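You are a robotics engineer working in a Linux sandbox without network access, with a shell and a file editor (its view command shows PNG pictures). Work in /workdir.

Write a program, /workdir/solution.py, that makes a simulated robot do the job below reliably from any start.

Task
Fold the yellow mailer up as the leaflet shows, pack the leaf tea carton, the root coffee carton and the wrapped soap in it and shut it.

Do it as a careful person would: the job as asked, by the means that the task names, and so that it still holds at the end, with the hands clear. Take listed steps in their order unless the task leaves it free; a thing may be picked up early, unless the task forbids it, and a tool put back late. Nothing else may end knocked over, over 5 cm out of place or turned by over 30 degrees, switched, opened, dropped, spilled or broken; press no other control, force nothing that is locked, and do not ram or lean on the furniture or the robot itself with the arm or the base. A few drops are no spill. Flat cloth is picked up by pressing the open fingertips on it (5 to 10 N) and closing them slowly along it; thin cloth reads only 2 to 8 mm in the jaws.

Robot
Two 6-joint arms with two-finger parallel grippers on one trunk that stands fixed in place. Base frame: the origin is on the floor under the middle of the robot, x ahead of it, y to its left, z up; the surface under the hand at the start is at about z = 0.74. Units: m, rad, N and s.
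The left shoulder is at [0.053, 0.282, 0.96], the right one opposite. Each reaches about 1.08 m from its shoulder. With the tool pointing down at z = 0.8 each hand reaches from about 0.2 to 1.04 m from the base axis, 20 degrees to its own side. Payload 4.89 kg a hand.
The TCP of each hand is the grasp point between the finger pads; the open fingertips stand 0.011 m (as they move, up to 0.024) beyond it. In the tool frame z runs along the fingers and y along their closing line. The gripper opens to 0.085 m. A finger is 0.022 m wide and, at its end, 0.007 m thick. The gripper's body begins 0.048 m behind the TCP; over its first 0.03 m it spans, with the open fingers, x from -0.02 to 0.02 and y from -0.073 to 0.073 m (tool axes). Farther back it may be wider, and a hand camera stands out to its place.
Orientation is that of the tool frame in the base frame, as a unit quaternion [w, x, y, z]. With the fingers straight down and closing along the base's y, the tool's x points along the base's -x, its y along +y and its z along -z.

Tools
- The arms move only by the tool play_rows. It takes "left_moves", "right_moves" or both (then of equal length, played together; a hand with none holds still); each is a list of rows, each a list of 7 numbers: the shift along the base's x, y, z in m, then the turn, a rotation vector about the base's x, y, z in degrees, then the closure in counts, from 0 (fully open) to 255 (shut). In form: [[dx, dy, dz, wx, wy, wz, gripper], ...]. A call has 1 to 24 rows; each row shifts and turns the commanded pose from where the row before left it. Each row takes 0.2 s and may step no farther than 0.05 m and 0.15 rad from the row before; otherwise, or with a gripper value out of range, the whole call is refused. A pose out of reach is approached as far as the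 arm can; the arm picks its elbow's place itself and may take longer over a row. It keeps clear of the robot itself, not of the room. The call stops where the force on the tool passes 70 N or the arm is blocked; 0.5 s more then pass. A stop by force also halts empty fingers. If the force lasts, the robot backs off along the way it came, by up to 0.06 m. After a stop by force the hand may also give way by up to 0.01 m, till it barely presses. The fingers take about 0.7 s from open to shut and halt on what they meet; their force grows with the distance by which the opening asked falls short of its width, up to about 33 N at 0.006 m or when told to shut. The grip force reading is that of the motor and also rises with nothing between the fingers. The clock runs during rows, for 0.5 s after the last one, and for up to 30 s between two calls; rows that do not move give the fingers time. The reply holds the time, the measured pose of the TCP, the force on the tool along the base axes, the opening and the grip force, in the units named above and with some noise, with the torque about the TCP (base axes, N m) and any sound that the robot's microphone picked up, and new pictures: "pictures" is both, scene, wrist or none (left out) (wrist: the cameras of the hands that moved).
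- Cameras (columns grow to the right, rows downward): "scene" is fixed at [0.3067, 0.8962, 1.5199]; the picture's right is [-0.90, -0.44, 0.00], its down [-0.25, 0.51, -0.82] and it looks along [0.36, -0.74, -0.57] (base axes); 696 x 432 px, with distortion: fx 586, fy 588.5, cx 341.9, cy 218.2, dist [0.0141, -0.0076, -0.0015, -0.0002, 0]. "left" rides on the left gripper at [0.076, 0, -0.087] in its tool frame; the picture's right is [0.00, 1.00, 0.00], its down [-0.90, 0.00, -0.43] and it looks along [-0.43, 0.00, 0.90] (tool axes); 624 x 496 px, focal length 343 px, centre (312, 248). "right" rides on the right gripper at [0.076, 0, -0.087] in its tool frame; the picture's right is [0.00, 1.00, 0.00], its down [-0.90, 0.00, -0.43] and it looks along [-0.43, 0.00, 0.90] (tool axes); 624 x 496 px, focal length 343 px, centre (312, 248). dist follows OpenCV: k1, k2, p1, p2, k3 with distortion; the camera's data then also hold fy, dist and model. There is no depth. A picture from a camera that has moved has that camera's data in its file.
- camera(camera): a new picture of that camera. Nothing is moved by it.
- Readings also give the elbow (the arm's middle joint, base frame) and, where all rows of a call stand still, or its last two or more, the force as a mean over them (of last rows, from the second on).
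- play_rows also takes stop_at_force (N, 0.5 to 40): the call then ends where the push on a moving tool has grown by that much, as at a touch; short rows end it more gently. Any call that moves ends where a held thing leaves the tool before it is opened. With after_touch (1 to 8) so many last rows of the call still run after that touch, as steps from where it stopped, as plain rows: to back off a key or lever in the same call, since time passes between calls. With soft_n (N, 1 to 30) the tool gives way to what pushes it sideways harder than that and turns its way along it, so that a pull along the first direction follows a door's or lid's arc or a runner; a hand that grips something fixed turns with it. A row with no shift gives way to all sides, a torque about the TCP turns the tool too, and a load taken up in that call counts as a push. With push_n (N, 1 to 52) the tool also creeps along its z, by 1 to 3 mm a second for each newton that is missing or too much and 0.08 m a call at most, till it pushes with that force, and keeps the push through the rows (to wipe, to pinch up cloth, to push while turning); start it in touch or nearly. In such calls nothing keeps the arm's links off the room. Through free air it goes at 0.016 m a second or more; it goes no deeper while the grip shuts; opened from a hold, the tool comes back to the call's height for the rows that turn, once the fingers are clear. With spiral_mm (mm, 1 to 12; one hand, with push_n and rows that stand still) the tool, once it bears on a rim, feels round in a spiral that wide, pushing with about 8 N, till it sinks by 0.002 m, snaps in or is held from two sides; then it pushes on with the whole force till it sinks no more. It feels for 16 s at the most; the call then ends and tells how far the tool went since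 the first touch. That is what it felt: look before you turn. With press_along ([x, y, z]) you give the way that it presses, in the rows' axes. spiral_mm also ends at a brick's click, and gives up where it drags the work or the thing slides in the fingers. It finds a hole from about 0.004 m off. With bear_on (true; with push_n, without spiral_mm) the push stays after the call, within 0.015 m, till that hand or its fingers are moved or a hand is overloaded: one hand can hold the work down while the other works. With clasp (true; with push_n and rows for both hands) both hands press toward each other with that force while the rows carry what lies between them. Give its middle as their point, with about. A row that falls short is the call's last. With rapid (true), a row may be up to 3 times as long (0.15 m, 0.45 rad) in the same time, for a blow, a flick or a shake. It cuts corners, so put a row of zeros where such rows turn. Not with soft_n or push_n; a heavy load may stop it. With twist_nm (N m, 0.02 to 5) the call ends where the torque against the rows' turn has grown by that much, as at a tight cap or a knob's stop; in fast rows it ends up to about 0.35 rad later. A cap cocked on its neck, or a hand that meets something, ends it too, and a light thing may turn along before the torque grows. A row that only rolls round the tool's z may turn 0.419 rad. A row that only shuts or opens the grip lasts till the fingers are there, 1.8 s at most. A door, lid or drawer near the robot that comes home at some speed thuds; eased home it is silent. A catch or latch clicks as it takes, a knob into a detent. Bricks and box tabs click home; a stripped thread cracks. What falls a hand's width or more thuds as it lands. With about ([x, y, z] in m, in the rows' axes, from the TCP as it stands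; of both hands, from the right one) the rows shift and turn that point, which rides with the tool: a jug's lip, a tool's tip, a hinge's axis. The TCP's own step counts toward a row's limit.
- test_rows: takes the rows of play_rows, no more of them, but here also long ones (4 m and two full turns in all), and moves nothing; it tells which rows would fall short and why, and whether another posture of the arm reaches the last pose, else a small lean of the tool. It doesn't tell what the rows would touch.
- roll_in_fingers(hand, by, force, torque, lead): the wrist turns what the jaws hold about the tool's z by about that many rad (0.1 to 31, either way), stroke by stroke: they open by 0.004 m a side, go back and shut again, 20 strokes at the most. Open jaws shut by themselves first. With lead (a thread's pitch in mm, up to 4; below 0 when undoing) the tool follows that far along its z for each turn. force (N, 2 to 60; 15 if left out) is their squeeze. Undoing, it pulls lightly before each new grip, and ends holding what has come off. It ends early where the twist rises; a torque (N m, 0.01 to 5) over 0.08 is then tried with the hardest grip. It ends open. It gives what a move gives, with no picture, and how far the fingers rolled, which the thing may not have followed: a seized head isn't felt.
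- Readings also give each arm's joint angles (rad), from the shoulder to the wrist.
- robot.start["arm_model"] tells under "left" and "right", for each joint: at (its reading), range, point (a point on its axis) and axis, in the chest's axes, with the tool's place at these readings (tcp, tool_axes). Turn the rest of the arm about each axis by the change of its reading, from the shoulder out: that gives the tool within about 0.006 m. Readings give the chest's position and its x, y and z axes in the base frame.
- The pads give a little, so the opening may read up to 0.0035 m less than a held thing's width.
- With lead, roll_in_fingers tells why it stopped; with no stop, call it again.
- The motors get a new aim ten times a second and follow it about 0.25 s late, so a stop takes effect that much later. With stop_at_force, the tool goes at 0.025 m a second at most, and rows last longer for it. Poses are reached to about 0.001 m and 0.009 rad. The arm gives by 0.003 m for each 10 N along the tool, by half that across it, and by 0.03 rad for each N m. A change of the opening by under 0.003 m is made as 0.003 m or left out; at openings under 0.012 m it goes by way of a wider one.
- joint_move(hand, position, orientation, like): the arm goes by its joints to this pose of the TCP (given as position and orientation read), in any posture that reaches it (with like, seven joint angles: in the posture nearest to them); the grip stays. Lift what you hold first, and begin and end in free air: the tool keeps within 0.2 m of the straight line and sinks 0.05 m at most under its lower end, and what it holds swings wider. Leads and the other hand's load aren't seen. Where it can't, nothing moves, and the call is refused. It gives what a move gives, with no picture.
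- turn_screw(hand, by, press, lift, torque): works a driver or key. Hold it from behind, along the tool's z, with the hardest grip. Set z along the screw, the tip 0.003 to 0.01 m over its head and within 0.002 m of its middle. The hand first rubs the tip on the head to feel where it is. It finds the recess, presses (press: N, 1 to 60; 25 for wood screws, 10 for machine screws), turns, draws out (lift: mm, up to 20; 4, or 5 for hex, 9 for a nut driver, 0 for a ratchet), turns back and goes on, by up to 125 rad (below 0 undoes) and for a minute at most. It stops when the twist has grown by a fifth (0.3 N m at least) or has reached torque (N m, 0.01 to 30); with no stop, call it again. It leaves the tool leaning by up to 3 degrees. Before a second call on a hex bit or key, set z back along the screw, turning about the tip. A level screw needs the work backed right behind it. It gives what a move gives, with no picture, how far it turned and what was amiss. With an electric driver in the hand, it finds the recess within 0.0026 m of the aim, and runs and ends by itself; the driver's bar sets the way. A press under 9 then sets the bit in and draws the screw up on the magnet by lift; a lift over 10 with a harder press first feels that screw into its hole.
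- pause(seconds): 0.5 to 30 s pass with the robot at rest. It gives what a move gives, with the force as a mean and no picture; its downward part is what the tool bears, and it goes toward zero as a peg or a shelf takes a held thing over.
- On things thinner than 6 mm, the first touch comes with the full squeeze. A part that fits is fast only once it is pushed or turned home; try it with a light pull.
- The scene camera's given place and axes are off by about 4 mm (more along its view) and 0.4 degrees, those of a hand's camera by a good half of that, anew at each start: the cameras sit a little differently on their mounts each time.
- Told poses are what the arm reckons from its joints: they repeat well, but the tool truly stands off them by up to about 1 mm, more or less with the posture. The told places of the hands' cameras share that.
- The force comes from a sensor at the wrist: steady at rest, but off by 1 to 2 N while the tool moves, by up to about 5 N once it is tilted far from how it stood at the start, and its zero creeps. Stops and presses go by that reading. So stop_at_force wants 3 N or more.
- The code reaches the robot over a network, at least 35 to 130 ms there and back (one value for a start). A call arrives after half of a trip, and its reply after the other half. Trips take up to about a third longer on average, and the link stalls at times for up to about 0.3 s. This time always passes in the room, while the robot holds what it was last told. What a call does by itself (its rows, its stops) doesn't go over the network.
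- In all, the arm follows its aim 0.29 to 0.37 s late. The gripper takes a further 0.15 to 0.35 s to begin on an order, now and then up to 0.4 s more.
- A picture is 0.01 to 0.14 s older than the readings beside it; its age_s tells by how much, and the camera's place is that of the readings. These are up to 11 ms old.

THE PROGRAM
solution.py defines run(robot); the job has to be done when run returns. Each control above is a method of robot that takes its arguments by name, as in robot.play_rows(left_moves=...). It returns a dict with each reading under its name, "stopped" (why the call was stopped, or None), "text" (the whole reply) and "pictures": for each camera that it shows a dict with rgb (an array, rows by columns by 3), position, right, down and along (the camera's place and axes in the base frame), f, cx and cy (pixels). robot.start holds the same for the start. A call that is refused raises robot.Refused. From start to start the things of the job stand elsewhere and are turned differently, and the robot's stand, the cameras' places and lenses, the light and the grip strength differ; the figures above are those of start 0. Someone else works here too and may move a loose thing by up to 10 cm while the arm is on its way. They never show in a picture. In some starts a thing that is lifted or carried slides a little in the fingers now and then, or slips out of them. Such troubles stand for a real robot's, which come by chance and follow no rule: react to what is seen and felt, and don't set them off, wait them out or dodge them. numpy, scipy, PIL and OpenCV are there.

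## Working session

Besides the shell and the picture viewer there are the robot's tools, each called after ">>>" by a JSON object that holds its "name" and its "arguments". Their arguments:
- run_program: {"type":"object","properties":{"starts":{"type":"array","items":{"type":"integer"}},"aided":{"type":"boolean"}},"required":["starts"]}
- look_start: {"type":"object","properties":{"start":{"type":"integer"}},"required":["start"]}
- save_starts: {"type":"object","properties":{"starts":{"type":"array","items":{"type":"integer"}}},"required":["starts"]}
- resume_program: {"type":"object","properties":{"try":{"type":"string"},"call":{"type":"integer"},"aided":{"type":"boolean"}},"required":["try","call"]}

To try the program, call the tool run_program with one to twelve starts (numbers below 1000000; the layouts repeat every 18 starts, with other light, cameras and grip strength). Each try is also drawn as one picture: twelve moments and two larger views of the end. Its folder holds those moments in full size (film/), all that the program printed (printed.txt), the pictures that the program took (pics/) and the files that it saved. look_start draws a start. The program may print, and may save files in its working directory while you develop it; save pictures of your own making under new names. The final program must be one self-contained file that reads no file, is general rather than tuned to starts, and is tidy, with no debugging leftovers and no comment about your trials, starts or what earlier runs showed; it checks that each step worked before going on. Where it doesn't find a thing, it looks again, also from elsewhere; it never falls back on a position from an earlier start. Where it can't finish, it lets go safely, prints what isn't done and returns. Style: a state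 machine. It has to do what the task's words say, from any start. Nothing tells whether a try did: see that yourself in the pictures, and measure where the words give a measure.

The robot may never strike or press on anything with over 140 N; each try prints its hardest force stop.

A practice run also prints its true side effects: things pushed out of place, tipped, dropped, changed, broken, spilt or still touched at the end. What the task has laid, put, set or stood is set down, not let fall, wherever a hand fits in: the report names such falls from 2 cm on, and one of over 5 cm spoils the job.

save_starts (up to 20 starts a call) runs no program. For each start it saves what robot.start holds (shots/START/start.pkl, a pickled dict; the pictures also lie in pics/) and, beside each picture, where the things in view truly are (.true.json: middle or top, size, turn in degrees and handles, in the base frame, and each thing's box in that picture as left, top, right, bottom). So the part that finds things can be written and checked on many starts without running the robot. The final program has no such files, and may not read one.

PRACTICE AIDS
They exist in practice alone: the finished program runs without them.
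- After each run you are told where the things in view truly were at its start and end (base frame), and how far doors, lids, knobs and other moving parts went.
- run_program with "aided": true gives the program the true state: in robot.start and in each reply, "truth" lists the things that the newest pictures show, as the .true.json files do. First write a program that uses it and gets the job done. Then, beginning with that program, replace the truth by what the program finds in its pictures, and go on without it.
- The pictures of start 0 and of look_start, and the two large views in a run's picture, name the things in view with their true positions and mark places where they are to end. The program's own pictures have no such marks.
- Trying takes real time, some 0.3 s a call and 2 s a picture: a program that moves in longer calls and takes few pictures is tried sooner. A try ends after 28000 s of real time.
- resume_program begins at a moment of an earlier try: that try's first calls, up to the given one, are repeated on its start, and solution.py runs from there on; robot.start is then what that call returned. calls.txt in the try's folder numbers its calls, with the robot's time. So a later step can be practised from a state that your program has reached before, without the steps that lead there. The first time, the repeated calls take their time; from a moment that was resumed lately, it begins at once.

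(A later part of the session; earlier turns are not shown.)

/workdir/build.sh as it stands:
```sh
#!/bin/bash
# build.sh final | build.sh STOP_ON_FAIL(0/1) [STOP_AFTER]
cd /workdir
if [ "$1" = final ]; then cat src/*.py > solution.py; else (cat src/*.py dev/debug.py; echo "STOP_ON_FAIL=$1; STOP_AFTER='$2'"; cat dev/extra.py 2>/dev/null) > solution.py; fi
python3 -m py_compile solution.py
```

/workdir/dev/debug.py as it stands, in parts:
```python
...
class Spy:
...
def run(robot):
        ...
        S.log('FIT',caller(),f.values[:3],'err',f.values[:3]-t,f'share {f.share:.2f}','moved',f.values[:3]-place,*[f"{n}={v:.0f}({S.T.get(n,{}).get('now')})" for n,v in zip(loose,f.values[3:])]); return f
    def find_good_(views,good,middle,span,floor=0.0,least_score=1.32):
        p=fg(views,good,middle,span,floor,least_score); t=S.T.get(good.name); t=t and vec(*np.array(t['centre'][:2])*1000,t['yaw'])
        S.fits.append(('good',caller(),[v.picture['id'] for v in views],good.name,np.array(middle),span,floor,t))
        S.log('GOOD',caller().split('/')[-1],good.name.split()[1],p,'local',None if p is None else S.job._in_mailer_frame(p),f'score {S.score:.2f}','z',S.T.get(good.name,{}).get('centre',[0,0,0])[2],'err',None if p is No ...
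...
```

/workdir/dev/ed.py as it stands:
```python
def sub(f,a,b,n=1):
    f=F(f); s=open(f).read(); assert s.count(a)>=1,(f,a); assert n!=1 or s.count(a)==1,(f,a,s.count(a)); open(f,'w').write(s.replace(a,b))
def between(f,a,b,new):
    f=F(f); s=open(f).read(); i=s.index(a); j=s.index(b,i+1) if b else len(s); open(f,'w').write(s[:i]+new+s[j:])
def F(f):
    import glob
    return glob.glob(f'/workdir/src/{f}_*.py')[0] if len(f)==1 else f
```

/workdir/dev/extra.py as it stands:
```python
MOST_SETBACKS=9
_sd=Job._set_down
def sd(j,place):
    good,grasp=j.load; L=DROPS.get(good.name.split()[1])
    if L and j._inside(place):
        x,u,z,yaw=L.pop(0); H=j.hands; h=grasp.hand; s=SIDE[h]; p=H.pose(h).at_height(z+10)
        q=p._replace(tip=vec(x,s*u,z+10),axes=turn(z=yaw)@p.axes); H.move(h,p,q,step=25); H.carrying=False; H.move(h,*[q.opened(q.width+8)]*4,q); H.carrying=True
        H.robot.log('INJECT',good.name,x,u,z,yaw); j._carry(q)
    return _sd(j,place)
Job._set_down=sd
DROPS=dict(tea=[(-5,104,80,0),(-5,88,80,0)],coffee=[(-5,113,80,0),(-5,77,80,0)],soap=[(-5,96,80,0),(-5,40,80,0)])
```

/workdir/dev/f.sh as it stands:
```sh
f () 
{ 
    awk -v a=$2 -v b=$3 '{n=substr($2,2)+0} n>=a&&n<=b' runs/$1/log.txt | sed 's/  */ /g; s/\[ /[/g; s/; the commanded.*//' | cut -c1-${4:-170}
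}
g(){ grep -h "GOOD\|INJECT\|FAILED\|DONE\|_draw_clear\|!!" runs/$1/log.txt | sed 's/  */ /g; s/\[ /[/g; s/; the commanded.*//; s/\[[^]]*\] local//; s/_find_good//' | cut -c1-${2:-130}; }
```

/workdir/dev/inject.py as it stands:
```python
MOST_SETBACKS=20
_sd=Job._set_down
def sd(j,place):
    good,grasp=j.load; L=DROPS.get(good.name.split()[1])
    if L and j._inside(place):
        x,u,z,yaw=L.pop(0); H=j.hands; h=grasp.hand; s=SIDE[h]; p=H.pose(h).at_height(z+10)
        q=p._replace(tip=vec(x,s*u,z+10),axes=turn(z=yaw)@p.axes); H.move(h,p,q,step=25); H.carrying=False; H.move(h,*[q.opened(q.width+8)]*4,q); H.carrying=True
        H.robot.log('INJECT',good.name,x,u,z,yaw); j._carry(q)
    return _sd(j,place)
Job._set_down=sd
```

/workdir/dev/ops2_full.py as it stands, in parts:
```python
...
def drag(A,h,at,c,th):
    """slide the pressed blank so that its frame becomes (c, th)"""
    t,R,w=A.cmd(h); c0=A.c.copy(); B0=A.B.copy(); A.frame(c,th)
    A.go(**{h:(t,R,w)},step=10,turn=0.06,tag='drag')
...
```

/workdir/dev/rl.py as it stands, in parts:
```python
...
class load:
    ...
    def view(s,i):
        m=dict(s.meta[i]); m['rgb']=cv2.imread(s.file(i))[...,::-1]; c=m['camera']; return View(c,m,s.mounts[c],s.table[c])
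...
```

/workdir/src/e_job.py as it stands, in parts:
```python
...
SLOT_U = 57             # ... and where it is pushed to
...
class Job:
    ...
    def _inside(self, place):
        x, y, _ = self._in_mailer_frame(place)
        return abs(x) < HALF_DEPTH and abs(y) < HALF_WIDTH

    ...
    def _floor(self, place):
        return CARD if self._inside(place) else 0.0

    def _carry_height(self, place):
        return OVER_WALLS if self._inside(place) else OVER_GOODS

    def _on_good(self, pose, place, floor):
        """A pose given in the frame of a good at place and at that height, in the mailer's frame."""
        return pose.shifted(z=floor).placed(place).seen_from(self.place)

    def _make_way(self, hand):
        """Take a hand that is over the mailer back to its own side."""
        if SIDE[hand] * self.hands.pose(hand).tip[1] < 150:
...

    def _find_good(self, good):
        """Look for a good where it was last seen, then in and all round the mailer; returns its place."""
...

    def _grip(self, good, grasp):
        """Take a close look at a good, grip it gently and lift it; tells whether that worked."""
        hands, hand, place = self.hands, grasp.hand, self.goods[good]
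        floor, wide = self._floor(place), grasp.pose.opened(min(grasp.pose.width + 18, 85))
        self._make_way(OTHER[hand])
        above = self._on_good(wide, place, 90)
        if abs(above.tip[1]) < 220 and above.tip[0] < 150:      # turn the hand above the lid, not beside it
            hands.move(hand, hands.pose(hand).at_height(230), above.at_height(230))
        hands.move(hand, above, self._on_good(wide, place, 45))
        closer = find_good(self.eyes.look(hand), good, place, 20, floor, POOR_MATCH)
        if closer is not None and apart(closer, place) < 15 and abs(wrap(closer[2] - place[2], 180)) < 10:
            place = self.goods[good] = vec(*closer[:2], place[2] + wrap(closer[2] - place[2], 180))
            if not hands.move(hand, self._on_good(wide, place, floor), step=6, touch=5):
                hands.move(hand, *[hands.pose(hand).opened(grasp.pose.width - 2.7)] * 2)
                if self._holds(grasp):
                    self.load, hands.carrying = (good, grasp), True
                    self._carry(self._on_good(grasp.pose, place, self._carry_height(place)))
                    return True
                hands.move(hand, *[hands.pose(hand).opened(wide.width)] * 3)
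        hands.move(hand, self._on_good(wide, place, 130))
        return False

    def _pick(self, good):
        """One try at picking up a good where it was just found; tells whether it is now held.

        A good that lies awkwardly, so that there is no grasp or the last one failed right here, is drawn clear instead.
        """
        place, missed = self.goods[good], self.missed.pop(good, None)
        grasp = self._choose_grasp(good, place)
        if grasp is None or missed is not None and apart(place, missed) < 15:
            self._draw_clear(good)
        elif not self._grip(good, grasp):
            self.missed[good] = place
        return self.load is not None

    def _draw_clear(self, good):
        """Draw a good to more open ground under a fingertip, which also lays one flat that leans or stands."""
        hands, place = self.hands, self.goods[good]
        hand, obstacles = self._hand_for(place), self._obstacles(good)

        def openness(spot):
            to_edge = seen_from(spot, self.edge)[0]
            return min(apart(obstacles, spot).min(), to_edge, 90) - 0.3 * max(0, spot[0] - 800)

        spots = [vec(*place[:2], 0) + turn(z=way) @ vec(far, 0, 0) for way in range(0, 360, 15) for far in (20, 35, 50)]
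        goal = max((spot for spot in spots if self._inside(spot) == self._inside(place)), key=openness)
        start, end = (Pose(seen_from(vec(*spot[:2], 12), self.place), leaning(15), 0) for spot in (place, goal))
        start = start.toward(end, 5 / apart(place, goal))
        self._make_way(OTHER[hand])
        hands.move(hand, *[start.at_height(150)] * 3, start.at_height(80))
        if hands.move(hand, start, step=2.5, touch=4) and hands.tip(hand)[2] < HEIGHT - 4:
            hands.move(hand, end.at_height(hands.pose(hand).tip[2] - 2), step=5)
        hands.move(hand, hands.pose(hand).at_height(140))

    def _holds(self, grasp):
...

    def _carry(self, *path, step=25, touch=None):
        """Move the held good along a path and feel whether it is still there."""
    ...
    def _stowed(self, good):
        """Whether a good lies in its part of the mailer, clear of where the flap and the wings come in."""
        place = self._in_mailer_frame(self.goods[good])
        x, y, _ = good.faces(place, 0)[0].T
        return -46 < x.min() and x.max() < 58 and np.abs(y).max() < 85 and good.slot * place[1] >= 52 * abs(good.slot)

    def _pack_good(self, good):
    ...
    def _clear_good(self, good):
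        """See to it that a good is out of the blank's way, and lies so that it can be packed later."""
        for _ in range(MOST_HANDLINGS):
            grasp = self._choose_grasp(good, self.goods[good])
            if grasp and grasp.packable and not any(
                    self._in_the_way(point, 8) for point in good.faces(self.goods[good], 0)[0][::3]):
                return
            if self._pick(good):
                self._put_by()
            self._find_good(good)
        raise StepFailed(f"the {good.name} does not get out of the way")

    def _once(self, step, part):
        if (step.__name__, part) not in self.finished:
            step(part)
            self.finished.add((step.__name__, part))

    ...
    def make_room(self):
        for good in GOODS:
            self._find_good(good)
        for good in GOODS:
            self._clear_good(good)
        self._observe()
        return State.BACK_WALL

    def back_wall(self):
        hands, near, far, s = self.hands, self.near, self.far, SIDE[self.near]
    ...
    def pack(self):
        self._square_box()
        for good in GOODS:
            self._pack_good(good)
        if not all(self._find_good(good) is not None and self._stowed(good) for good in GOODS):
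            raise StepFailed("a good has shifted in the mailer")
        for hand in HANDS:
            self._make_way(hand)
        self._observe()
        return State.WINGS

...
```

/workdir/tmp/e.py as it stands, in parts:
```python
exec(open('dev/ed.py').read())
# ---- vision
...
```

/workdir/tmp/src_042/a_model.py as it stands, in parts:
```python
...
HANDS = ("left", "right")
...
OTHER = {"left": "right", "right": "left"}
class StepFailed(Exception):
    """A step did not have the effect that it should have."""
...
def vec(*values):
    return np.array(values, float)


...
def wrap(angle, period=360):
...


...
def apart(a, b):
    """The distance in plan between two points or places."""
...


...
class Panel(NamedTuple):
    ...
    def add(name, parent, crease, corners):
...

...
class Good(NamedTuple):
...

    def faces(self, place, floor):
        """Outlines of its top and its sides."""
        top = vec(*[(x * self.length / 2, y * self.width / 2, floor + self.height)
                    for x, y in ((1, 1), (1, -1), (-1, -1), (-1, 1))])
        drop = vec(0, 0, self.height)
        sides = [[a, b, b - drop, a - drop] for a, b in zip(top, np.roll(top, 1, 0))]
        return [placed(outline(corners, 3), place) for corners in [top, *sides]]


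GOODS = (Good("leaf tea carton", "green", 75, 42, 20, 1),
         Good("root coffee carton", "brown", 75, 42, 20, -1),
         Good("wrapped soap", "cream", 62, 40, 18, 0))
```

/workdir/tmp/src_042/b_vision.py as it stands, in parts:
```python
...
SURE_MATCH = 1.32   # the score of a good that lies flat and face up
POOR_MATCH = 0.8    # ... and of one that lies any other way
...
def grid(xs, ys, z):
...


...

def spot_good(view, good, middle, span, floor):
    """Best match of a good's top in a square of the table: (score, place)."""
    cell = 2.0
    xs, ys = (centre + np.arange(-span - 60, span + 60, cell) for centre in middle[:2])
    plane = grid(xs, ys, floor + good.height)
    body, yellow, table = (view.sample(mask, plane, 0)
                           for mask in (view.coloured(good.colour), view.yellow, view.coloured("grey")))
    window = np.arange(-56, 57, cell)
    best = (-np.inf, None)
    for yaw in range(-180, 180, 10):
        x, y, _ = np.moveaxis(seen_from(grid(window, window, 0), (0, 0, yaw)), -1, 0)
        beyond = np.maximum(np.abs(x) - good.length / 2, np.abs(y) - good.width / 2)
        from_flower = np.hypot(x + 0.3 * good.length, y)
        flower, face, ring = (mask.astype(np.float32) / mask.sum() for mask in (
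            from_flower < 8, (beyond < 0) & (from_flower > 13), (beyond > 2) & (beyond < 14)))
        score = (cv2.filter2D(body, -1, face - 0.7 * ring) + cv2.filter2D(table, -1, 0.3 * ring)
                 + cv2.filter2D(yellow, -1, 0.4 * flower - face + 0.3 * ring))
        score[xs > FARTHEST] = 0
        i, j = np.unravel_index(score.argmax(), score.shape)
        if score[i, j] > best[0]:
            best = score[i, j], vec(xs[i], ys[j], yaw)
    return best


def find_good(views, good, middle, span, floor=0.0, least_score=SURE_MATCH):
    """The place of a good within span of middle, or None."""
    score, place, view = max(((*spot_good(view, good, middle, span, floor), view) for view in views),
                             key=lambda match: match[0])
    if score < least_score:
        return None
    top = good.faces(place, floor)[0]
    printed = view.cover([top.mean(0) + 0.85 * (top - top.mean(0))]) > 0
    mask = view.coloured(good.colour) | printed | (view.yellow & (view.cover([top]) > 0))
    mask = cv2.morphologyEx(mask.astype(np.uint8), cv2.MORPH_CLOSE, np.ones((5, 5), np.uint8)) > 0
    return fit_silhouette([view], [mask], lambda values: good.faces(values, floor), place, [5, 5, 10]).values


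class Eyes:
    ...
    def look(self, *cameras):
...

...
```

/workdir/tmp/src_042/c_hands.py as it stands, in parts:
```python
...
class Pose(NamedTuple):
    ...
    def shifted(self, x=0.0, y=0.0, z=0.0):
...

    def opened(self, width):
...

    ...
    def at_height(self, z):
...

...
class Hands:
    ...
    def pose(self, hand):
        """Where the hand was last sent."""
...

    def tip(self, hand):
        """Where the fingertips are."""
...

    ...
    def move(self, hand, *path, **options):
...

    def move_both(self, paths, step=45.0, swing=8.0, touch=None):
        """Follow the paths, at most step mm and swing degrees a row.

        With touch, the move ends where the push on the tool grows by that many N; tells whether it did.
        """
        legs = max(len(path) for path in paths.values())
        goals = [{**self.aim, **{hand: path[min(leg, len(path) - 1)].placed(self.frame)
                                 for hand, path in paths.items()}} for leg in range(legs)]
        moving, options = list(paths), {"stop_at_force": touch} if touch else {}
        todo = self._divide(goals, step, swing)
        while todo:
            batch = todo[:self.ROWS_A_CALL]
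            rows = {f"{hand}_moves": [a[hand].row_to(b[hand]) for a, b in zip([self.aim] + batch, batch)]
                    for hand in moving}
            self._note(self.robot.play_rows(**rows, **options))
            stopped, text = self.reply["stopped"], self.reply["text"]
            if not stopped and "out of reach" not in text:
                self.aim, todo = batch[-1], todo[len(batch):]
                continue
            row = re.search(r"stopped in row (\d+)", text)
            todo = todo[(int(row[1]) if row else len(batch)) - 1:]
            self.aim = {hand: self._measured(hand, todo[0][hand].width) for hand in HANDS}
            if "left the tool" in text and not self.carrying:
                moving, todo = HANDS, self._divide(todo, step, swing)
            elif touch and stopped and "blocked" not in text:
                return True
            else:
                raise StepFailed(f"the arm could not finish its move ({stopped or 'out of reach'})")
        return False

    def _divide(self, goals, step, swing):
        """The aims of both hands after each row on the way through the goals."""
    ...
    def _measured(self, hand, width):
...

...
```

```bash
cd /workdir && . dev/f.sh && f 044_start25 253 268 150; g 044_start25 120 | head -75
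```

```text
429s #254 mv _square_box:951 R[-40.9 -96.8 106. ] F[0.4 0.5 -0.1] w30.4
429s #257 FIT pack/_square_box/_track [621.5 -28.3 0.6] err [0.4 -1.7 -0.2] share 0.89 moved [-0.8 -1.8 -0.1] back wall=88(88.9) front wall=90(88.9)
433s #258 mv _square_box:953 R[-25.8 -97.4 44.8] F[0.2 0.9 0.4] w9.7 g32.5
435s #259 mv _square_box:955 R[23.1 -94.9 45.1] F[1. 0.7 -0.1] w9.7 g32.8
438s #260 mv _square_box:957 R[-41.9 -221.9 150.7] F[1.2 1. -0.5] w30.4
443s #261 mv _observe:831 L[-0.3 230.1 160.8] F[-6.7 -2.1 0.7] w84.7 R[-1.8 -230.8 160.8] F[-2.3 0.4 3.9] w84.7
443s #264 FIT pack/_square_box/_observe [672.1 -27.9 0.3] err [0.8 0.1 -0. ] share 0.90 moved [0.1 -1.4 0.2] back wall=89(None) front wall=88(None)
447s #265 mv _find_good:1016 L[0.7 260.2 281. ] F[-0.6 -0.3 0.1] w84.7
447s #266 GOOD _find_good tea [659.1 258.4 -180.1] local [-11.7 286.4 -0.4] score 1.56 z 0.75 err [1.1 -0.6 -0.1]
450s #268 mv _grip:1057 L[-10.4 286.4 56.2] F[-0.6 -1.3 1.2] w59.7
447s #266 GOOD  tea  [-11.7 286.4 -0.4] score 1.56 z 0.75 err [1.1 -0.6 -0.1]
450s #269 GOOD _grip tea  [-12.2 286.4 -0.5] score 1.49 z 0.75 err [0.6 -0.6 -0.3]
464s #279 INJECT leaf tea carton -5 104 80 0
465s #280 FAILED PACK the leaf tea carton slipped out of the fingers
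482s #289 GOOD  tea None local None score 1.24 z 0 err None
487s #291 GOOD  tea None local None score 0.66 z 0 err None
492s #293 GOOD  tea None local None score 1.12 z 0 err None
497s #295 GOOD  tea None local None score 1.07 z 0 err None
501s #297 GOOD  tea None local None score 0.64 z 0 err None
501s #297 GOOD  tea  [-6.9 139.7 2.6] score 0.39 z 0 err None
508s #301 GOOD _grip tea  [7.9 135.5 88.4] score 1.09 z 0 err None
513s #304 GOOD  tea None local None score 1.24 z 0 err None
517s #306 GOOD  tea None local None score 0.67 z 0 err None
522s #308 GOOD  tea None local None score 1.13 z 0 err None
527s #310 GOOD  tea None local None score 1.06 z 0 err None
531s #312 GOOD  tea None local None score 0.63 z 0 err None
531s #312 GOOD  tea  [-7.5 139.6 2.6] score 0.00 z 0 err None
537s #314 mv _draw_clear:1098 L[-5.5 145.1 80.9] F[-0.9 -0.1 1.5] w0.0 g26.0
543s #315 mv _draw_clear:1099 L[-6. 145.3 23.7] F[-1. -0.5 1.2] w0.0 g26.0
544s #316 mv _draw_clear:1099 L[-5.8 145.1 22.5] F[-0.6 -1.1 2. ] w0.0 g23.5 !!stopped in row 3 (left hand): the force o
546s #317 mv _draw_clear:1100 L[5. 188.4 22.5] F[-1.4 -3.2 6.3] w0.0 g22.9
548s #318 mv _draw_clear:1101 L[5.2 188.7 140.2] F[-1. -0.2 0.1] w0.0 g26.4
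550s #320 GOOD  tea None local None score 1.26 z 0.75 err None
554s #322 GOOD  tea None local None score 0.66 z 0.75 err None
558s #324 GOOD  tea None local None score 1.13 z 0.75 err None
563s #326 GOOD  tea None local None score 1.16 z 0.75 err None
566s #328 GOOD  tea None local None score 0.65 z 0.75 err None
566s #328 GOOD  tea  [3. 173.4 2.8] score 0.00 z 0.75 err [1.5 -0.8 -0. ]
572s #332 GOOD _grip tea  [3.4 173.6 2.8] score 1.21 z 0.75 err [1.9 -0.6 -0. ]
586s #342 INJECT leaf tea carton -5 88 80 0
587s #343 FAILED PACK the leaf tea carton slipped out of the fingers
602s #352 GOOD  tea  [-7.2 47.6 0.6] score 1.51 z 0.753 err [0.9 0. -0.1]
607s #353 mv _draw_clear:1098 R[-6. 42.4 79.7] F[1.1 0.5 -0.2] w0.0 g24.9
612s #354 mv _draw_clear:1099 R[-6.3 42.5 25.8] F[1.2 0.6 1. ] w0.0 g23.1 !!stopped in row 24 (right hand): the force on
614s #355 mv _draw_clear:1100 R[1.6 13.9 23.9] F[1.2 -0. -0.7] w0.0 g25.2
616s #356 mv _draw_clear:1101 R[1.7 13.8 140.4] F[1.1 0.2 -0.5] w0.0 g24.5
617s #358 GOOD  tea  [-4.6 44.9 0.2] score 1.52 z 0.753 err [1.6 0.4 -0.6]
625s #363 GOOD  tea  [-3. 57.2 1.6] score 1.54 z 0.753 err [2.1 0.6 -1.2]
629s #365 GOOD  coffee  [-13.9 -291.7 -73.1] score 1.52 z 0.75 err [0.7 0.6 0.1]
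634s #368 GOOD _grip coffee  [-14.2 -292.7 -73. ] score 1.37 z 0.75 err [0.4 -0.4 0.3]
648s #378 INJECT root coffee carton -5 113 80 0
649s #379 FAILED PACK the root coffee carton slipped out of the fingers
666s #388 GOOD  tea  [-6. 58.1 1.9] score 1.51 z 0.753 err [1.1 1. 0.1]
670s #390 GOOD  coffee None local None score 1.29 z 0.75 err None
675s #392 GOOD  coffee None local None score 0.58 z 0.75 err None
679s #394 GOOD  coffee None local None score 1.18 z 0.75 err None
683s #396 GOOD  coffee None local None score 1.14 z 0.75 err None
686s #398 GOOD  coffee None local None score 0.55 z 0.75 err None
686s #398 GOOD  coffee  [-5.8 -146.9 0.1] score 0.39 z 0.75 err [0.7 0. 0.4]
694s #402 GOOD _grip coffee  [-20.4 -145. 87.6] score 1.12 z 0.75 err [-14. 1.7 87.8]
698s #405 GOOD  coffee None local None score 1.28 z 0.75 err None
702s #407 GOOD  coffee None local None score 0.58 z 0.75 err None
705s #409 GOOD  coffee None local None score 1.18 z 0.75 err None
710s #411 GOOD  coffee None local None score 1.14 z 0.75 err None
713s #413 GOOD  coffee None local None score 0.56 z 0.75 err None
713s #413 GOOD  coffee  [-6. -146.7 0.3] score 0.00 z 0.75 err [0.5 0.3 0.6]
718s #415 mv _draw_clear:1098 R[-6.3 -151. 80.7] F[1. -0.3 0.1] w0.0 g26.4
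723s #416 mv _draw_clear:1099 R[-6.1 -151.2 23.1] F[0.6 -0. 0.4] w0.0 g26.4
724s #417 mv _draw_clear:1099 R[-6.1 -151.2 23.1] F[1.1 0.3 1.1] w0.0 g23.4 !!stopped in row 3 (right hand): the force o
727s #418 mv _draw_clear:1100 R[-7.2 -197.6 23.5] F[-0. -0.1 6.7] w0.0 g26.9
729s #419 mv _draw_clear:1101 R[-7.4 -197.5 139.1] F[1.3 0.7 -0.8] w0.0 g26.2
730s #421 GOOD  coffee None local None score 1.27 z 0.75 err None
734s #423 GOOD  coffee None local None score 0.58 z 0.75 err None
738s #425 GOOD  coffee None local None score 1.16 z 0.75 err None
744s #427 GOOD  coffee None local None score 1.17 z 0.75 err None
747s #429 GOOD  coffee None local None score 0.56 z 0.75 err None
747s #429 GOOD  coffee  [-4.9 -169.6 -1. ] score 0.00 z 0.75 err [1.1 0.4 0.3]
753s #433 GOOD _grip coffee  [-5.1 -170.1 -1.2] score 1.23 z 0.75 err [0.9 -0.1 0.1]
767s #443 INJECT root coffee carton -5 77 80 0
768s #444 FAILED PACK the root coffee carton slipped out of the fingers
783s #453 GOOD  tea  [-6. 57.5 0.8] score 1.53 z 0.753 err [1.4 1.3 -0.6]
785s #455 GOOD  coffee None local None score 1.01 z 0.764 err None
790s #457 GOOD  coffee None local None score 0.87 z 0.764 err None
795s #459 GOOD  coffee None local None score 0.95 z 0.764 err None
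799s #461 GOOD  coffee None local None score 0.84 z 0.764 err None
```

```bash
cd /workdir && . dev/f.sh && g 044_start25 120 | tail -n +76 | grep -v "None local\|tea" | head -60
```

```text
802s #463 GOOD  coffee  [-22.3 -70.2 7.8] score 0.35 z 0.764 err [-14.3 -6.7 7.5]
808s #464 mv _draw_clear:1098 R[-19.9 -66.5 79.4] F[1.4 0.4 0. ] w0.0 g26.6
812s #465 mv _draw_clear:1099 R[-19.5 -66.4 47.9] F[1.5 -0.1 0.6] w0.0 g26.6 !!stopped in row 16 (right hand): the force
814s #466 mv _draw_clear:1100 R[2.8 -27. 46.1] F[0.4 0.1 -0.1] w0.0 g26.8
816s #467 mv _draw_clear:1101 R[2.5 -26.8 139.9] F[1.1 0.3 -0.6] w0.0 g26.6
833s #477 GOOD  coffee  [-17.3 -72.3 -1.7] score 0.39 z 0.764 err [-12.2 -9.8 -2.1]
839s #478 mv _draw_clear:1098 R[-17.4 -65.8 79.3] F[1.4 0.4 0.7] w0.0 g24.3
843s #479 mv _draw_clear:1099 R[-16.7 -66. 47.9] F[1. 1.1 1.1] w0.0 g22.5 !!stopped in row 16 (right hand): the force on
846s #480 mv _draw_clear:1100 R[-3.3 -24.8 45.7] F[0.9 -0.3 0.3] w0.0 g24.7
848s #481 mv _draw_clear:1101 R[-3.2 -25.2 139.8] F[1. -0.1 -1. ] w0.0 g24.5
863s #491 GOOD  coffee  [-15.7 -70.2 -1.7] score 0.39 z 0.764 err [-12.7 -7.6 -2.1]
869s #492 mv _draw_clear:1098 R[-14.9 -65.3 79.8] F[0.6 -0. -0.4] w0.0 g23.1
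872s #493 mv _draw_clear:1099 R[-15.2 -65.5 47.7] F[0.7 1. 0.6] w0.0 g22.8 !!stopped in row 16 (right hand): the force o
875s #494 mv _draw_clear:1100 R[-0.9 -22.7 45.3] F[0.5 0.2 -0.5] w0.0 g23.2
877s #495 mv _draw_clear:1101 R[-1.4 -22.8 140.3] F[1.4 0.7 -1. ] w0.0 g23.7
894s #505 GOOD  coffee  [-14.2 -70.2 -1.6] score 0.39 z 0.764 err [-12.2 -8.5 -1.9]
900s #506 mv _draw_clear:1098 R[-12.4 -65.2 80.1] F[0.5 0.5 0.2] w0.0 g26.5
903s #507 mv _draw_clear:1099 R[-11.9 -65.3 47.7] F[1. -0. 0.7] w0.0 g23.2 !!stopped in row 16 (right hand): the force o
906s #508 mv _draw_clear:1100 R[-0.2 -22.3 45.7] F[0.2 -0.3 0. ] w0.0 g27.0
907s #509 mv _draw_clear:1101 R[-0.5 -22.2 140.1] F[1. -0. -0.7] w0.0 g26.8
923s #519 GOOD  coffee  [25.3 -76.6 -1.5] score 0.39 z 0.764 err [26.4 -13.9 -1.9]
929s #520 mv _draw_clear:1098 R[22.4 -71.3 80.3] F[0.1 -0.1 -0.2] w0.0 g25.1
933s #521 mv _draw_clear:1099 R[22.8 -71.3 47.7] F[0.8 0.8 0.4] w0.0 g25.0 !!stopped in row 16 (right hand): the force o
936s #522 mv _draw_clear:1100 R[1.5 -34. 46. ] F[1.3 -0.1 -0.3] w0.0 g25.3
938s #523 mv _draw_clear:1101 R[0.4 -34.3 140.9] F[0.4 0.7 -0.6] w0.0 g24.9
954s #533 GOOD  coffee  [-15.2 -69.4 -1.6] score 0.35 z 0.764 err [-11.3 -8.7 -0.9]
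959s #534 mv _draw_clear:1098 R[-14.9 -65.5 80.1] F[0.7 0.1 -0.4] w0.0 g26.1
963s #535 mv _draw_clear:1099 R[-14.9 -65.5 47.9] F[0.6 0.2 1.8] w0.0 g23.2 !!stopped in row 16 (right hand): the force 
966s #536 mv _draw_clear:1100 R[-0.1 -21.6 45. ] F[1. 0.1 -0.1] w0.0 g26.9
967s #537 mv _draw_clear:1101 R[-0.2 -21.5 139.3] F[0.3 -0. -0.6] w0.0 g26.3
984s #547 GOOD  coffee  [25.8 -75.7 -1.6] score 0.39 z 0.764 err [27.9 -13.9 -1. ]
990s #548 mv _draw_clear:1098 R[23.4 -70.3 79.8] F[0.7 -0.1 0.3] w0.0 g26.3
994s #549 mv _draw_clear:1099 R[23.9 -70.6 47.9] F[1. -0.2 0.9] w0.0 g26.4 !!stopped in row 16 (right hand): the force o
996s #550 mv _draw_clear:1100 R[0.9 -32.5 45.3] F[1. -0.2 0.1] w0.0 g27.1
997s #551 mv _draw_clear:1101 R[0.7 -32.3 139.9] F[0.8 -0.2 -0.7] w0.0 g27.2
1015s #561 GOOD  coffee  [20.9 -74.3 -2. ] score 0.35 z 0.764 err [27. -15.6 -1.4]
1021s #562 mv _draw_clear:1098 R[17.6 -69.4 79.2] F[1.1 0.9 -0.3] w0.0 g26.5
1025s #563 mv _draw_clear:1099 R[17.1 -69.6 48.1] F[0. 0.2 2.5] w0.0 g26.6 !!stopped in row 15 (right hand): the force o
1027s #564 mv _draw_clear:1100 R[-2.5 -30. 46.2] F[0.8 0.1 -0.3] w0.0 g26.1
1029s #565 mv _draw_clear:1101 R[-2.3 -30.2 139.7] F[0.3 0.4 -0.1] w0.0 g26.5
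1047s #575 GOOD  coffee  [19.5 -73.4 -1.8] score 0.35 z 0.764 err [27.6 -14.8 -1.2]
1053s #576 mv _draw_clear:1098 R[17.6 -68.7 80. ] F[1.4 0.7 -0.2] w0.0 g25.7
1057s #577 mv _draw_clear:1099 R[17.2 -68.8 48. ] F[1.3 0.5 0.8] w0.0 g25.5 !!stopped in row 16 (right hand): the force 
1060s #578 mv _draw_clear:1100 R[-3.6 -29.7 45.5] F[1.7 -0.1 -0.3] w0.0 g25.5
1062s #579 mv _draw_clear:1101 R[-4.3 -30. 140.1] F[1.1 0.4 -1.2] w0.0 g25.4
1079s #589 GOOD  coffee  [16.5 -72.3 -2.1] score 0.35 z 0.764 err [26.5 -14.7 -1.5]
1084s #590 mv _draw_clear:1098 R[14. -69.1 80.1] F[1. 0.5 0.1] w0.0 g26.3
1088s #591 mv _draw_clear:1099 R[14.6 -68.7 47.9] F[1.4 0.5 1.2] w0.0 g26.1 !!stopped in row 16 (right hand): the force 
1090s #592 mv _draw_clear:1100 R[0.6 -41.5 47.8] F[3.2 -0.4 5.2] w0.0 g26.8
1092s #593 mv _draw_clear:1101 R[-0.2 -41.5 140.3] F[0.8 0.6 -0.8] w0.0 g27.0
1092s #593 FAILED PACK the root coffee carton does not get to its place
1125s #612 GOOD  coffee  [20.9 -75.3 -0.9] score 0.36 z 0.764 err [27.1 -13.7 -2.4]
1131s #613 mv _draw_clear:1098 R[17.9 -70.4 79.6] F[1.1 0.1 -0.2] w0.0 g23.3
1135s #614 mv _draw_clear:1099 R[17.6 -70.7 47.9] F[1.3 0.4 1.2] w0.0 g23.1 !!stopped in row 16 (right hand): the force 
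1137s #615 mv _draw_clear:1100 R[-3. -31.9 46. ] F[0.9 -0.3 -0.3] w0.0 g23.1
1139s #616 mv _draw_clear:1101 R[-3.5 -32. 140.1] F[0.8 0.7 -0.7] w0.0 g23.5
1156s #626 GOOD  coffee  [-22.4 -68.6 -0.6] score 0.35 z 0.764 err [-14.3 -8.4 -2.1]
1162s #627 mv _draw_clear:1098 R[-20.2 -63.5 80.3] F[0.5 -0.1 0. ] w0.0 g26.7
1165s #628 mv _draw_clear:1099 R[-20.4 -63.5 48. ] F[1.3 0.3 0.9] w0.0 g23.5 !!stopped in row 16 (right hand): the force
1168s #629 mv _draw_clear:1100 R[4.1 -26.4 46.1] F[0.5 0.1 -0.4] w0.0 g26.8
```

```bash
cd /workdir
. dev/f.sh && g 044_start25 120 | grep -v "None local\|tea" | grep -n "coffee" | awk -F'score' '{print}' | grep "z 0.753" | head -20;  g 044_start25 120 | tail -8
```

```text
275:2350s #1188 GOOD  coffee  [-13.6 -23.8 0.8] score 1.41 z 0.753 err [2.5 -0.2 -1.3]
2334s #1182 GOOD  coffee  [14.4 -66.9 0.3] score 0.36 z 0.764 err [26.3 -14.4 -1.8]
2340s #1183 mv _draw_clear:1098 R[12.8 -61. 80.1] F[0.7 0.4 0.2] w0.0 g26.9
2344s #1184 mv _draw_clear:1099 R[12.5 -61. 47.5] F[0.4 0.9 1. ] w0.0 g27.2 !!stopped in row 17 (right hand): the force 
2346s #1185 mv _draw_clear:1100 R[2. -19. 45.3] F[-0. 0.1 -1.2] w0.0 g26.5
2348s #1186 mv _draw_clear:1101 R[1.9 -19. 139.8] F[-0. 1. -1.4] w0.0 g26.4
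2350s #1188 GOOD  coffee  [-13.6 -23.8 0.8] score 1.41 z 0.753 err [2.5 -0.2 -1.3]
2355s #1192 GOOD _grip coffee None local None score 0.79 z 0.753 err None
2356s #1193 FAILED PACK the root coffee carton does not get to its place
```

```bash
cd /workdir && python3 - <<'E'
exec(open('dev/ed.py').read())
sub('c','''    def move_both(self, paths, step=45.0, swing=8.0, touch=None):
''','''    def drag(self, hand, goal, force):
        """Move across to goal while the fingertips follow what is under them, bearing down with force N."""
        self.move(hand, goal, step=2.2, push_n=force)
        self.aim = {**self.aim, hand: self._measured(hand, goal.width)}

    def move_both(self, paths, step=45.0, swing=8.0, touch=None, **options):
''')
sub('c','''        moving, options = list(paths), {"stop_at_force": touch} if touch else {}
        todo = self._divide(goals, step, swing)
''','''        moving, todo = list(paths), self._divide(goals, step, swing)
        if touch:
            options["stop_at_force"] = touch
''')
sub('e','''            hands.move(hand, end.at_height(hands.pose(hand).tip[2] - 2), step=5)
''','''            hands.drag(hand, end.at_height(hands.pose(hand).tip[2]), 6)
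''')
between('e','    def _grip(self, good, grasp):','    def _pick(self','''    def _still_there(self, good, hand):
        """Take a close look at a good, and correct its place. In the mailer the front wall blocks this view."""
        place = self.goods[good]
        closer = place if self._inside(place) else find_good(self.eyes.look(hand), good, place, 20, POOR_MATCH)
        if closer is None or apart(closer, place) > 15 or abs(wrap(closer[2] - place[2], 180)) > 10:
            return False
        self.goods[good] = vec(*closer[:2], place[2] + wrap(closer[2] - place[2], 180))
        return True

    def _grip(self, good, grasp):
        """Grip a good gently and lift it; tells whether that worked."""
        hands, hand, place = self.hands, grasp.hand, self.goods[good]
        floor, wide = self._floor(place), grasp.pose.opened(min(grasp.pose.width + 18, 85))
        self._make_way(OTHER[hand])
        above = self._on_good(wide, place, 90)
        if abs(above.tip[1]) < 220 and above.tip[0] < 150:      # turn the hand above the lid, not beside it
            hands.move(hand, hands.pose(hand).at_height(230), above.at_height(230))
        hands.move(hand, above, self._on_good(wide, place, 45))
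        if self._still_there(good, hand) and not hands.move(hand, self._on_good(wide, self.goods[good], floor),
                                                            step=6, touch=5):
            hands.move(hand, *[hands.pose(hand).opened(grasp.pose.width - 2.7)] * 2)
            if self._holds(grasp):
                self.load, hands.carrying = (good, grasp), True
                self._carry(hands.pose(hand).shifted(z=self._carry_height(place) - floor))
                return True
            hands.move(hand, *[hands.pose(hand).opened(wide.width)] * 3)
        hands.move(hand, self._on_good(wide, place, 130))
        return False

''')
sub('b','def spot_good(view, good, middle, span, floor):','def spot_good(view, good, middle, span):')
sub('b','grid(xs, ys, floor + good.height)','grid(xs, ys, good.height)')
sub('b','def find_good(views, good, middle, span, floor=0.0, least_score=SURE_MATCH):','def find_good(views, good, middle, span, least_score=SURE_MATCH):')
sub('b','spot_good(view, good, middle, span, floor), view)','spot_good(view, good, middle, span), view)')
sub('b','good.faces(place, floor)[0]','good.faces(place)[0]')
sub('b','lambda values: good.faces(values, floor), place','good.faces, place')
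sub('a','def faces(self, place, floor):','def faces(self, place, floor=0.0):')
sub('e','good.faces(place, 0)[0].T','good.faces(place)[0].T')
sub('e','good.faces(self.goods[good], 0)[0]','good.faces(self.goods[good])[0]')
sub('e','''        return -46 < x.min() and x.max() < 58 and np.abs(y).max() < 85 and good.slot * place[1] >= 52 * abs(good.slot)
''','''        in_slot = good.slot * place[1] > SLOT_U - 5 if good.slot else abs(place[1]) < 15
        return in_slot and -46 < x.min() and x.max() < 58 and np.abs(y).max() < 85
''')
between('e','''        for good in GOODS:
            self._pack_good(good)''','''        for hand in HANDS:
            self._make_way(hand)''','''        for good in GOODS:
            self._once(self._pack_good, good)
        for good in GOODS:
            self._find_good(good)
            if not self._stowed(good):
                self.finished.discard((self._pack_good, good))
                raise StepFailed(f"the {good.name} has shifted in the mailer")
''')
sub('e','''        if (step.__name__, part) not in self.finished:
            step(part)
            self.finished.add((step.__name__, part))''','''        """Do a part of a step, unless it was done before a setback."""
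        if (step, part) not in self.finished:
            step(part)
            self.finished.add((step, part))''')
sub('dev/debug.py','''    def find_good_(views,good,middle,span,floor=0.0,least_score=1.32):
        p=fg(views,good,middle,span,floor,least_score);''','''    def find_good_(views,good,middle,span,least_score=1.32):
        floor=0; p=fg(views,good,middle,span,least_score);''')
E
cat dev/inject.py > dev/extra.py; echo 'MOST_SETBACKS=7; MOST_HANDLINGS=6
DROPS=dict(tea=[(-14,25,80,25)],coffee=[(-5,77,80,0)],soap=[(-5,50,80,0)])' >> dev/extra.py; ./build.sh 0 PACK && python3 dev/fake.py 7
```

```text
7 570; 
```

>>> {"name": "resume_program", "arguments": {"try": "runs/041_start25", "call": 253, "aided": true}}

```text
start 25: the program ran to its end; ended at 1020 s after 302 calls; force stops 0; side effects: gift coffee was dropped, not set down; root coffee carton was let fall 6 cm into its place; wrapped soap was let fall 5 cm into its place; picture: runs/045_start25/film.png
truly, at the start (base frame, m): yellow mailer middle [0.782, -0.031, 0.741], turned -90.0 degrees; leaf tea carton middle [0.649, 0.2, 0.75], turned -147.0 degrees; yellow mailer inside top [0.786, -0.031, 0.743], turned -90.0 degrees; root coffee carton middle [0.659, -0.32, 0.75], turned -73.0 degrees; wrapped soap middle [0.975, -0.256, 0.749], turned -53.0 degrees; yellow mailer left front ear middle [0.698, 0.087, 0.741], turned to -0.0 degrees (shut 90.0, open 0.0); yellow mailer left inner wall middle [0.781, 0.165, 0.741], turned to 0.0 degrees (shut 90.0, open 0.0); yellow mailer left wall top middle [0.781, 0.132, 0.741], turned to 0.0 degrees (shut 90.0, open 0.0); crank knob middle [0.722, -0.525, 0.754], turned -90.0 degrees; yellow mailer left outer wall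 middle [0.781, 0.098, 0.741], turned to -0.0 degrees (shut 90.0, open 0.0); yellow mailer right front ear middle [0.7, -0.15, 0.741], turned to -0.0 degrees (shut 90.0, open 0.0); yellow mailer right inner wall middle [0.783, -0.227, 0.741], turned to 0.0 degrees (shut 90.0, open 0.0); yellow mailer right wall top middle [0.783, -0.194, 0.741], turned to 0.0 degrees (shut 90.0, open 0.0); mill drawer middle [0.703, -0.605, 0.758], turned -90.0 degrees; yellow mailer front wall middle [0.698, -0.032, 0.741], turned to 0.0 degrees (shut 90.0, open 0.0); yellow mailer right outer wall middle [0.783, -0.16, 0.741], turned to -0.0 degrees (shut 90.0, open 0.0)
truly, at the end (base frame, m): yellow mailer middle [0.693, -0.012, 0.741], turned -87.0 degrees; leaf tea carton middle [0.694, 0.042, 0.753], turned -177.0 degrees; yellow mailer inside top [0.697, -0.012, 0.743], turned -87.0 degrees; root coffee carton middle [0.693, -0.068, 0.753], turned 1.0 degrees; wrapped soap middle [0.69, -0.021, 0.763], turned 1.0 degrees; yellow mailer left lid wing middle [0.744, 0.1, 0.855], turned to -1.0 degrees (shut 90.0, open 0.0); yellow mailer right lid wing middle [0.751, -0.118, 0.855], turned to 9.5 degrees (shut 90.0, open 0.0); yellow mailer tuck flap middle [0.751, -0.009, 0.934], turned to -0.0 degrees (shut 90.0, open 0.0); yellow mailer left wall top middle [0.688, 0.083, 0.803], turned to 83.4 degrees (shut 90.0, open 0.0); yellow mailer right wall top middle [0.698, -0.107, 0.803], turned to 83.1 degrees (shut 90.0, open 0.0); yellow mailer left outer wall middle [0.688, 0.086, 0.772], turned to 89.6 degrees (shut 90.0, open 0.0); yellow mailer right outer wall middle [0.698, -0.111, 0.772], turned to 89.6 degrees (shut 90.0, open 0.0); yellow mailer right inner wall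 middle [0.698, -0.103, 0.773], turned to 96.2 degrees (shut 90.0, open 0.0); yellow mailer lid middle [0.749, -0.009, 0.855], turned to -0.7 degrees (shut 90.0, open 0.0); yellow mailer right back ear middle [0.728, -0.106, 0.771], turned to 89.5 degrees (shut 90.0, open 0.0); yellow mailer back wall middle [0.747, -0.009, 0.772], turned to 89.4 degrees (shut 90.0, open 0.0)
truly, parts that move: yellow mailer left front ear turns from 90 (shut) to 0 (open) degrees: -0 at the start, -0 to 89.5 on the way, 89.5 at the end; yellow mailer left inner wall turns from 90 (shut) to 0 (open) degrees: 0 at the start, 0 to 95.9 on the way, 95.9 at the end; yellow mailer left wall top turns from 90 (shut) to 0 (open) degrees: 0 at the start, 0 to 83.4 on the way, 83.4 at the end; yellow mailer left outer wall turns from 90 (shut) to 0 (open) degrees: -0 at the start, -0 to 89.6 on the way, 89.6 at the end; yellow mailer right front ear turns from 90 (shut) to 0 (open) degrees: -0 at the start, -0 to 89.5 on the way, 89.5 at the end; yellow mailer right inner wall turns from 90 (shut) to 0 (open) degrees: 0 at the start, 0 to 97.2 on the way, 96.2 at the end; yellow mailer right wall top turns from 90 (shut) to 0 (open) degrees: 0 at the start, 0 to 83.2 on the way, 83.1 at the end; yellow mailer front wall turns from 90 (shut) to 0 (open) degrees: 0 at the start, 0 to 89.4 on the way, 89.4 at the end
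restored ['SIDE_WALLS']
Setback while packing the goods: the leaf tea carton slipped out of the fingers.
Setback while packing the goods: the leaf tea carton does not get to its place.
Setback while packing the goods: the root coffee carton slipped out of the fingers.
Setback while packing the goods: the wrapped soap slipped out of the fingers.
Setback while packing the goods: the leaf tea carton has shifted in the mailer.
Setback while packing the goods: the wrapped soap has shifted in the mailer.
Setback while packing the goods: the root coffee carton has shifted in the mailer.
Not done: packing the goods; folding the lid's wings; folding the tuck flap; shutting the lid.
```

```bash
cd /workdir && . dev/f.sh && grep -h "GOOD\|INJECT\|FAILED\|DONE\|drag\|_push_aside\|_grip\|_lower\|!!" runs/045_start25/log.txt | grep -v "None local\|_draw_clear" | sed 's/  */ /g; s/\[ /[/g; s/; the commanded.*//; s/\[[^]]*\] local//; s/_find_good//' | cut -d' ' -f2- | cut -c1-105 | head -120
```

```text
#266 GOOD  tea  [-12. 286.5 -0.2] score 1.56 z 0.75 err [1.1 -0.7 -0. ]
#268 mv _grip:1072 L[-11. 287. 55.9] F[-0.7 -1.3 1.4] w59.7
#269 GOOD _still_there tea  [-12.5 286.6 -0.5] score 1.48 z 0.75 err [0.6 -0.6 -0.3]
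#270 mv _grip:1073 L[-11.8 286.9 10.9] F[-0.7 -1.2 1.8] w59.7
#271 mv _grip:1075 L[-11.3 286.5 11.8] F[-0.4 -1.1 1. ] w41.6 g5.7
#279 INJECT leaf tea carton -14 25 80 25
#280 FAILED PACK the leaf tea carton slipped out of the fingers
#297 GOOD  tea  [-3.2 34. 30. ] score 0.57 z 0.775 err [9.8 2.9 4.2]
#300 mv drag:529 R[5.1 14.7 37. ] F[0.9 0.5 0.1] w0.0 g26.5
#303 GOOD  tea  [-9. 26.5 20.6] score 1.48 z 0.753 err [0.1 -0.7 -2.1]
#306 mv drag:529 R[-0.3 -7.9 25.7] F[1.6 1.1 5. ] w0.0 g24.7
#309 GOOD  tea  [-5.7 22.3 21.1] score 1.48 z 0.753 err [0.4 0.2 -1.6]
#312 mv drag:529 R[-0.9 2.6 25.6] F[-1.7 1. 5.9] w0.0 g23.2
#315 GOOD  tea  [-1.8 20.2 20.9] score 1.45 z 0.753 err [1.3 0.1 -1.9]
#318 mv drag:529 R[-2.1 -0.2 25.7] F[-1. 2.8 7.7] w0.0 g23.0
#321 GOOD  tea  [-1.7 16.2 21. ] score 1.44 z 0.753 err [0.4 0.1 -1.7]
#324 mv drag:529 R[-1.8 35.5 25.6] F[-1.3 -1.7 8. ] w0.0 g23.5
#327 GOOD  tea  [2. 20.4 21.1] score 1.43 z 0.753 err [1.2 0.3 -1.7]
#329 mv _grip:1071 R[3.8 20.6 228.2] F[0.8 0.1 0.8] w60.4
#330 mv _grip:1072 R[4.8 21.1 53.3] F[0.6 -0.2 1.2] w60.4
#331 mv _grip:1073 R[5.1 21.3 10.4] F[1.7 0.7 0.4] w60.4
#332 mv _grip:1075 R[5. 21. 11.] F[1. 0.2 -0.7] w42.0 g6.4
#341 FAILED PACK the leaf tea carton does not get to its place
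#350 GOOD  tea  [4.1 29.2 0.9] score 1.52 z 0.753 err [1.1 -0.6 -1.2]
#351 mv _push_aside:1201 R[6.7 -13.3 28.9] F[0.9 -0. -0.5] w0.0 g26.0
#352 mv _push_aside:1202 R[8. 22.5 9. ] F[0.8 0.1 -0.3] w0.0 g25.5
#353 mv _push_aside:1203 R[-3.5 -13.8 88.7] F[0.9 0.1 -0.6] w0.0 g25.4
#355 GOOD  tea  [5.3 56. 0.4] score 1.52 z 0.753 err [1.5 0.2 -0.8]
#357 GOOD  coffee  [-30.3 -286.8 -74.5] score 1.47 z 0.75 err [0.9 0.5 0.4]
#359 mv _grip:1072 R[-29.2 -288.2 52.4] F[0.7 -0.3 -1. ] w60.0
#360 GOOD _still_there coffee  [-31.1 -287.8 -74.7] score 1.32 z 0.75 err [0.1 -0.5 0.2]
#361 mv _grip:1073 R[-29.8 -289. 8. ] F[0.6 0.2 -1.8] w59.7
#362 mv _grip:1075 R[-29.9 -289.1 7.7] F[1. 0.1 -1.9] w41.6 g7.4
#370 INJECT root coffee carton -5 77 80 0
#371 FAILED PACK the root coffee carton slipped out of the fingers
#388 GOOD  coffee  [2.1 -71.5 -22.9] score 0.36 z 0.764 err [6.9 -0.9 -22.2]
#391 mv drag:529 R[5. -36.5 42.6] F[0.8 0.8 2.2] w0.0 g23.9
#402 GOOD  coffee  [-1.4 -41.7 -1. ] score 0.38 z 0.753 err [1.9 -1.2 -0.2]
#403 mv _push_aside:1201 R[1. 0.9 31.7] F[0.9 0.2 0.1] w0.0 g23.8
#404 mv _push_aside:1202 R[7.1 -23.2 11.6] F[1.4 2.1 -0.4] w0.0 g23.0
#405 mv _push_aside:1203 R[-10.4 0.6 91.6] F[1. 0.6 -0.2] w0.0 g23.6
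#415 GOOD  coffee  [0.1 -60.8 2.7] score 0.53 z 0.753 err [2.4 -4.2 3.4]
#417 GOOD  soap  [282.2 -240.5 -56.1] score 1.43 z 0.749 err [0.8 -1.1 -0.4]
#419 mv _grip:1072 R[282.7 -242.2 55.5] F[0.8 0.2 -1.9] w58.0
#420 GOOD _still_there soap  [281.7 -239.8 -55.7] score 1.59 z 0.749 err [0.2 -0.5 0. ]
#421 mv _grip:1073 R[282.3 -241.6 9.9] F[1.7 -0.4 -1.5] w57.6
#422 mv _grip:1075 R[281.9 -241.6 10.8] F[0.8 -0.4 -2.2] w40.1 g18.1
#430 INJECT wrapped soap -5 50 80 0
#431 FAILED PACK the wrapped soap slipped out of the fingers
#440 GOOD  soap  [5.5 -61.1 4.8] score 1.49 z 0.772 err [12.9 -6.9 5. ]
#443 mv drag:529 R[8. -10. 43.1] F[0.6 0.1 0.2] w0.0 g26.6
#450 GOOD  soap  [0.5 -22.4 -1. ] score 1.40 z 0.764 err [2.7 -10.6 0.3]
#453 mv drag:529 R[-0.7 -3. 48.9] F[3.6 0.1 8.5] w0.0 g23.3
#464 GOOD  soap  [-1.7 -6.7 -3. ] score 0.59 z 0.763 err [1.7 -10. -0.8]
#466 GOOD  tea  [6.8 67.1 -1.2] score 1.51 z 0.753 err [2.1 0.2 -1. ]
#466 FAILED PACK the leaf tea carton has shifted in the mailer
#475 GOOD  tea  [4.1 54.9 -1.2] score 1.52 z 0.753 err [1.5 0.2 -1.2]
#477 GOOD  tea  [4.2 54.9 -1.1] score 1.52 z 0.753 err [1.6 0.3 -1.1]
#487 GOOD  coffee  [-2.7 -56.9 -1.2] score 0.39 z 0.753 err [1.6 -1.7 0.8]
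#497 GOOD  soap  [-4.7 -19.5 -2.3] score 0.67 z 0.763 err [0.6 -10.5 -0.3]
#497 FAILED PACK the wrapped soap has shifted in the mailer
#513 GOOD  soap  [-3.7 -19.6 -2.4] score 0.64 z 0.763 err [1.3 -10.5 -0.5]
#516 mv drag:529 R[2.4 -1.1 46. ] F[-2.5 -1.4 6.2] w0.0 g25.8
#527 GOOD  soap  [1. -17.7 -2.7] score 0.65 z 0.763 err [1.9 -11.4 -0.8]
#530 mv drag:529 R[11.7 -1.1 46.3] F[-0.6 -1.5 4.7] w0.0 g23.6
#541 GOOD  soap  [6.7 -15. -7.2] score 0.66 z 0.763 err [2.5 -11.4 -5.3]
#543 GOOD  tea  [13.3 60.4 -1.3] score 1.51 z 0.753 err [1.1 1.2 -1.3]
#553 GOOD  coffee  [7. -51.6 -1.5] score 0.45 z 0.753 err [1.7 -1. 0.5]
#553 FAILED PACK the root coffee carton has shifted in the mailer
```

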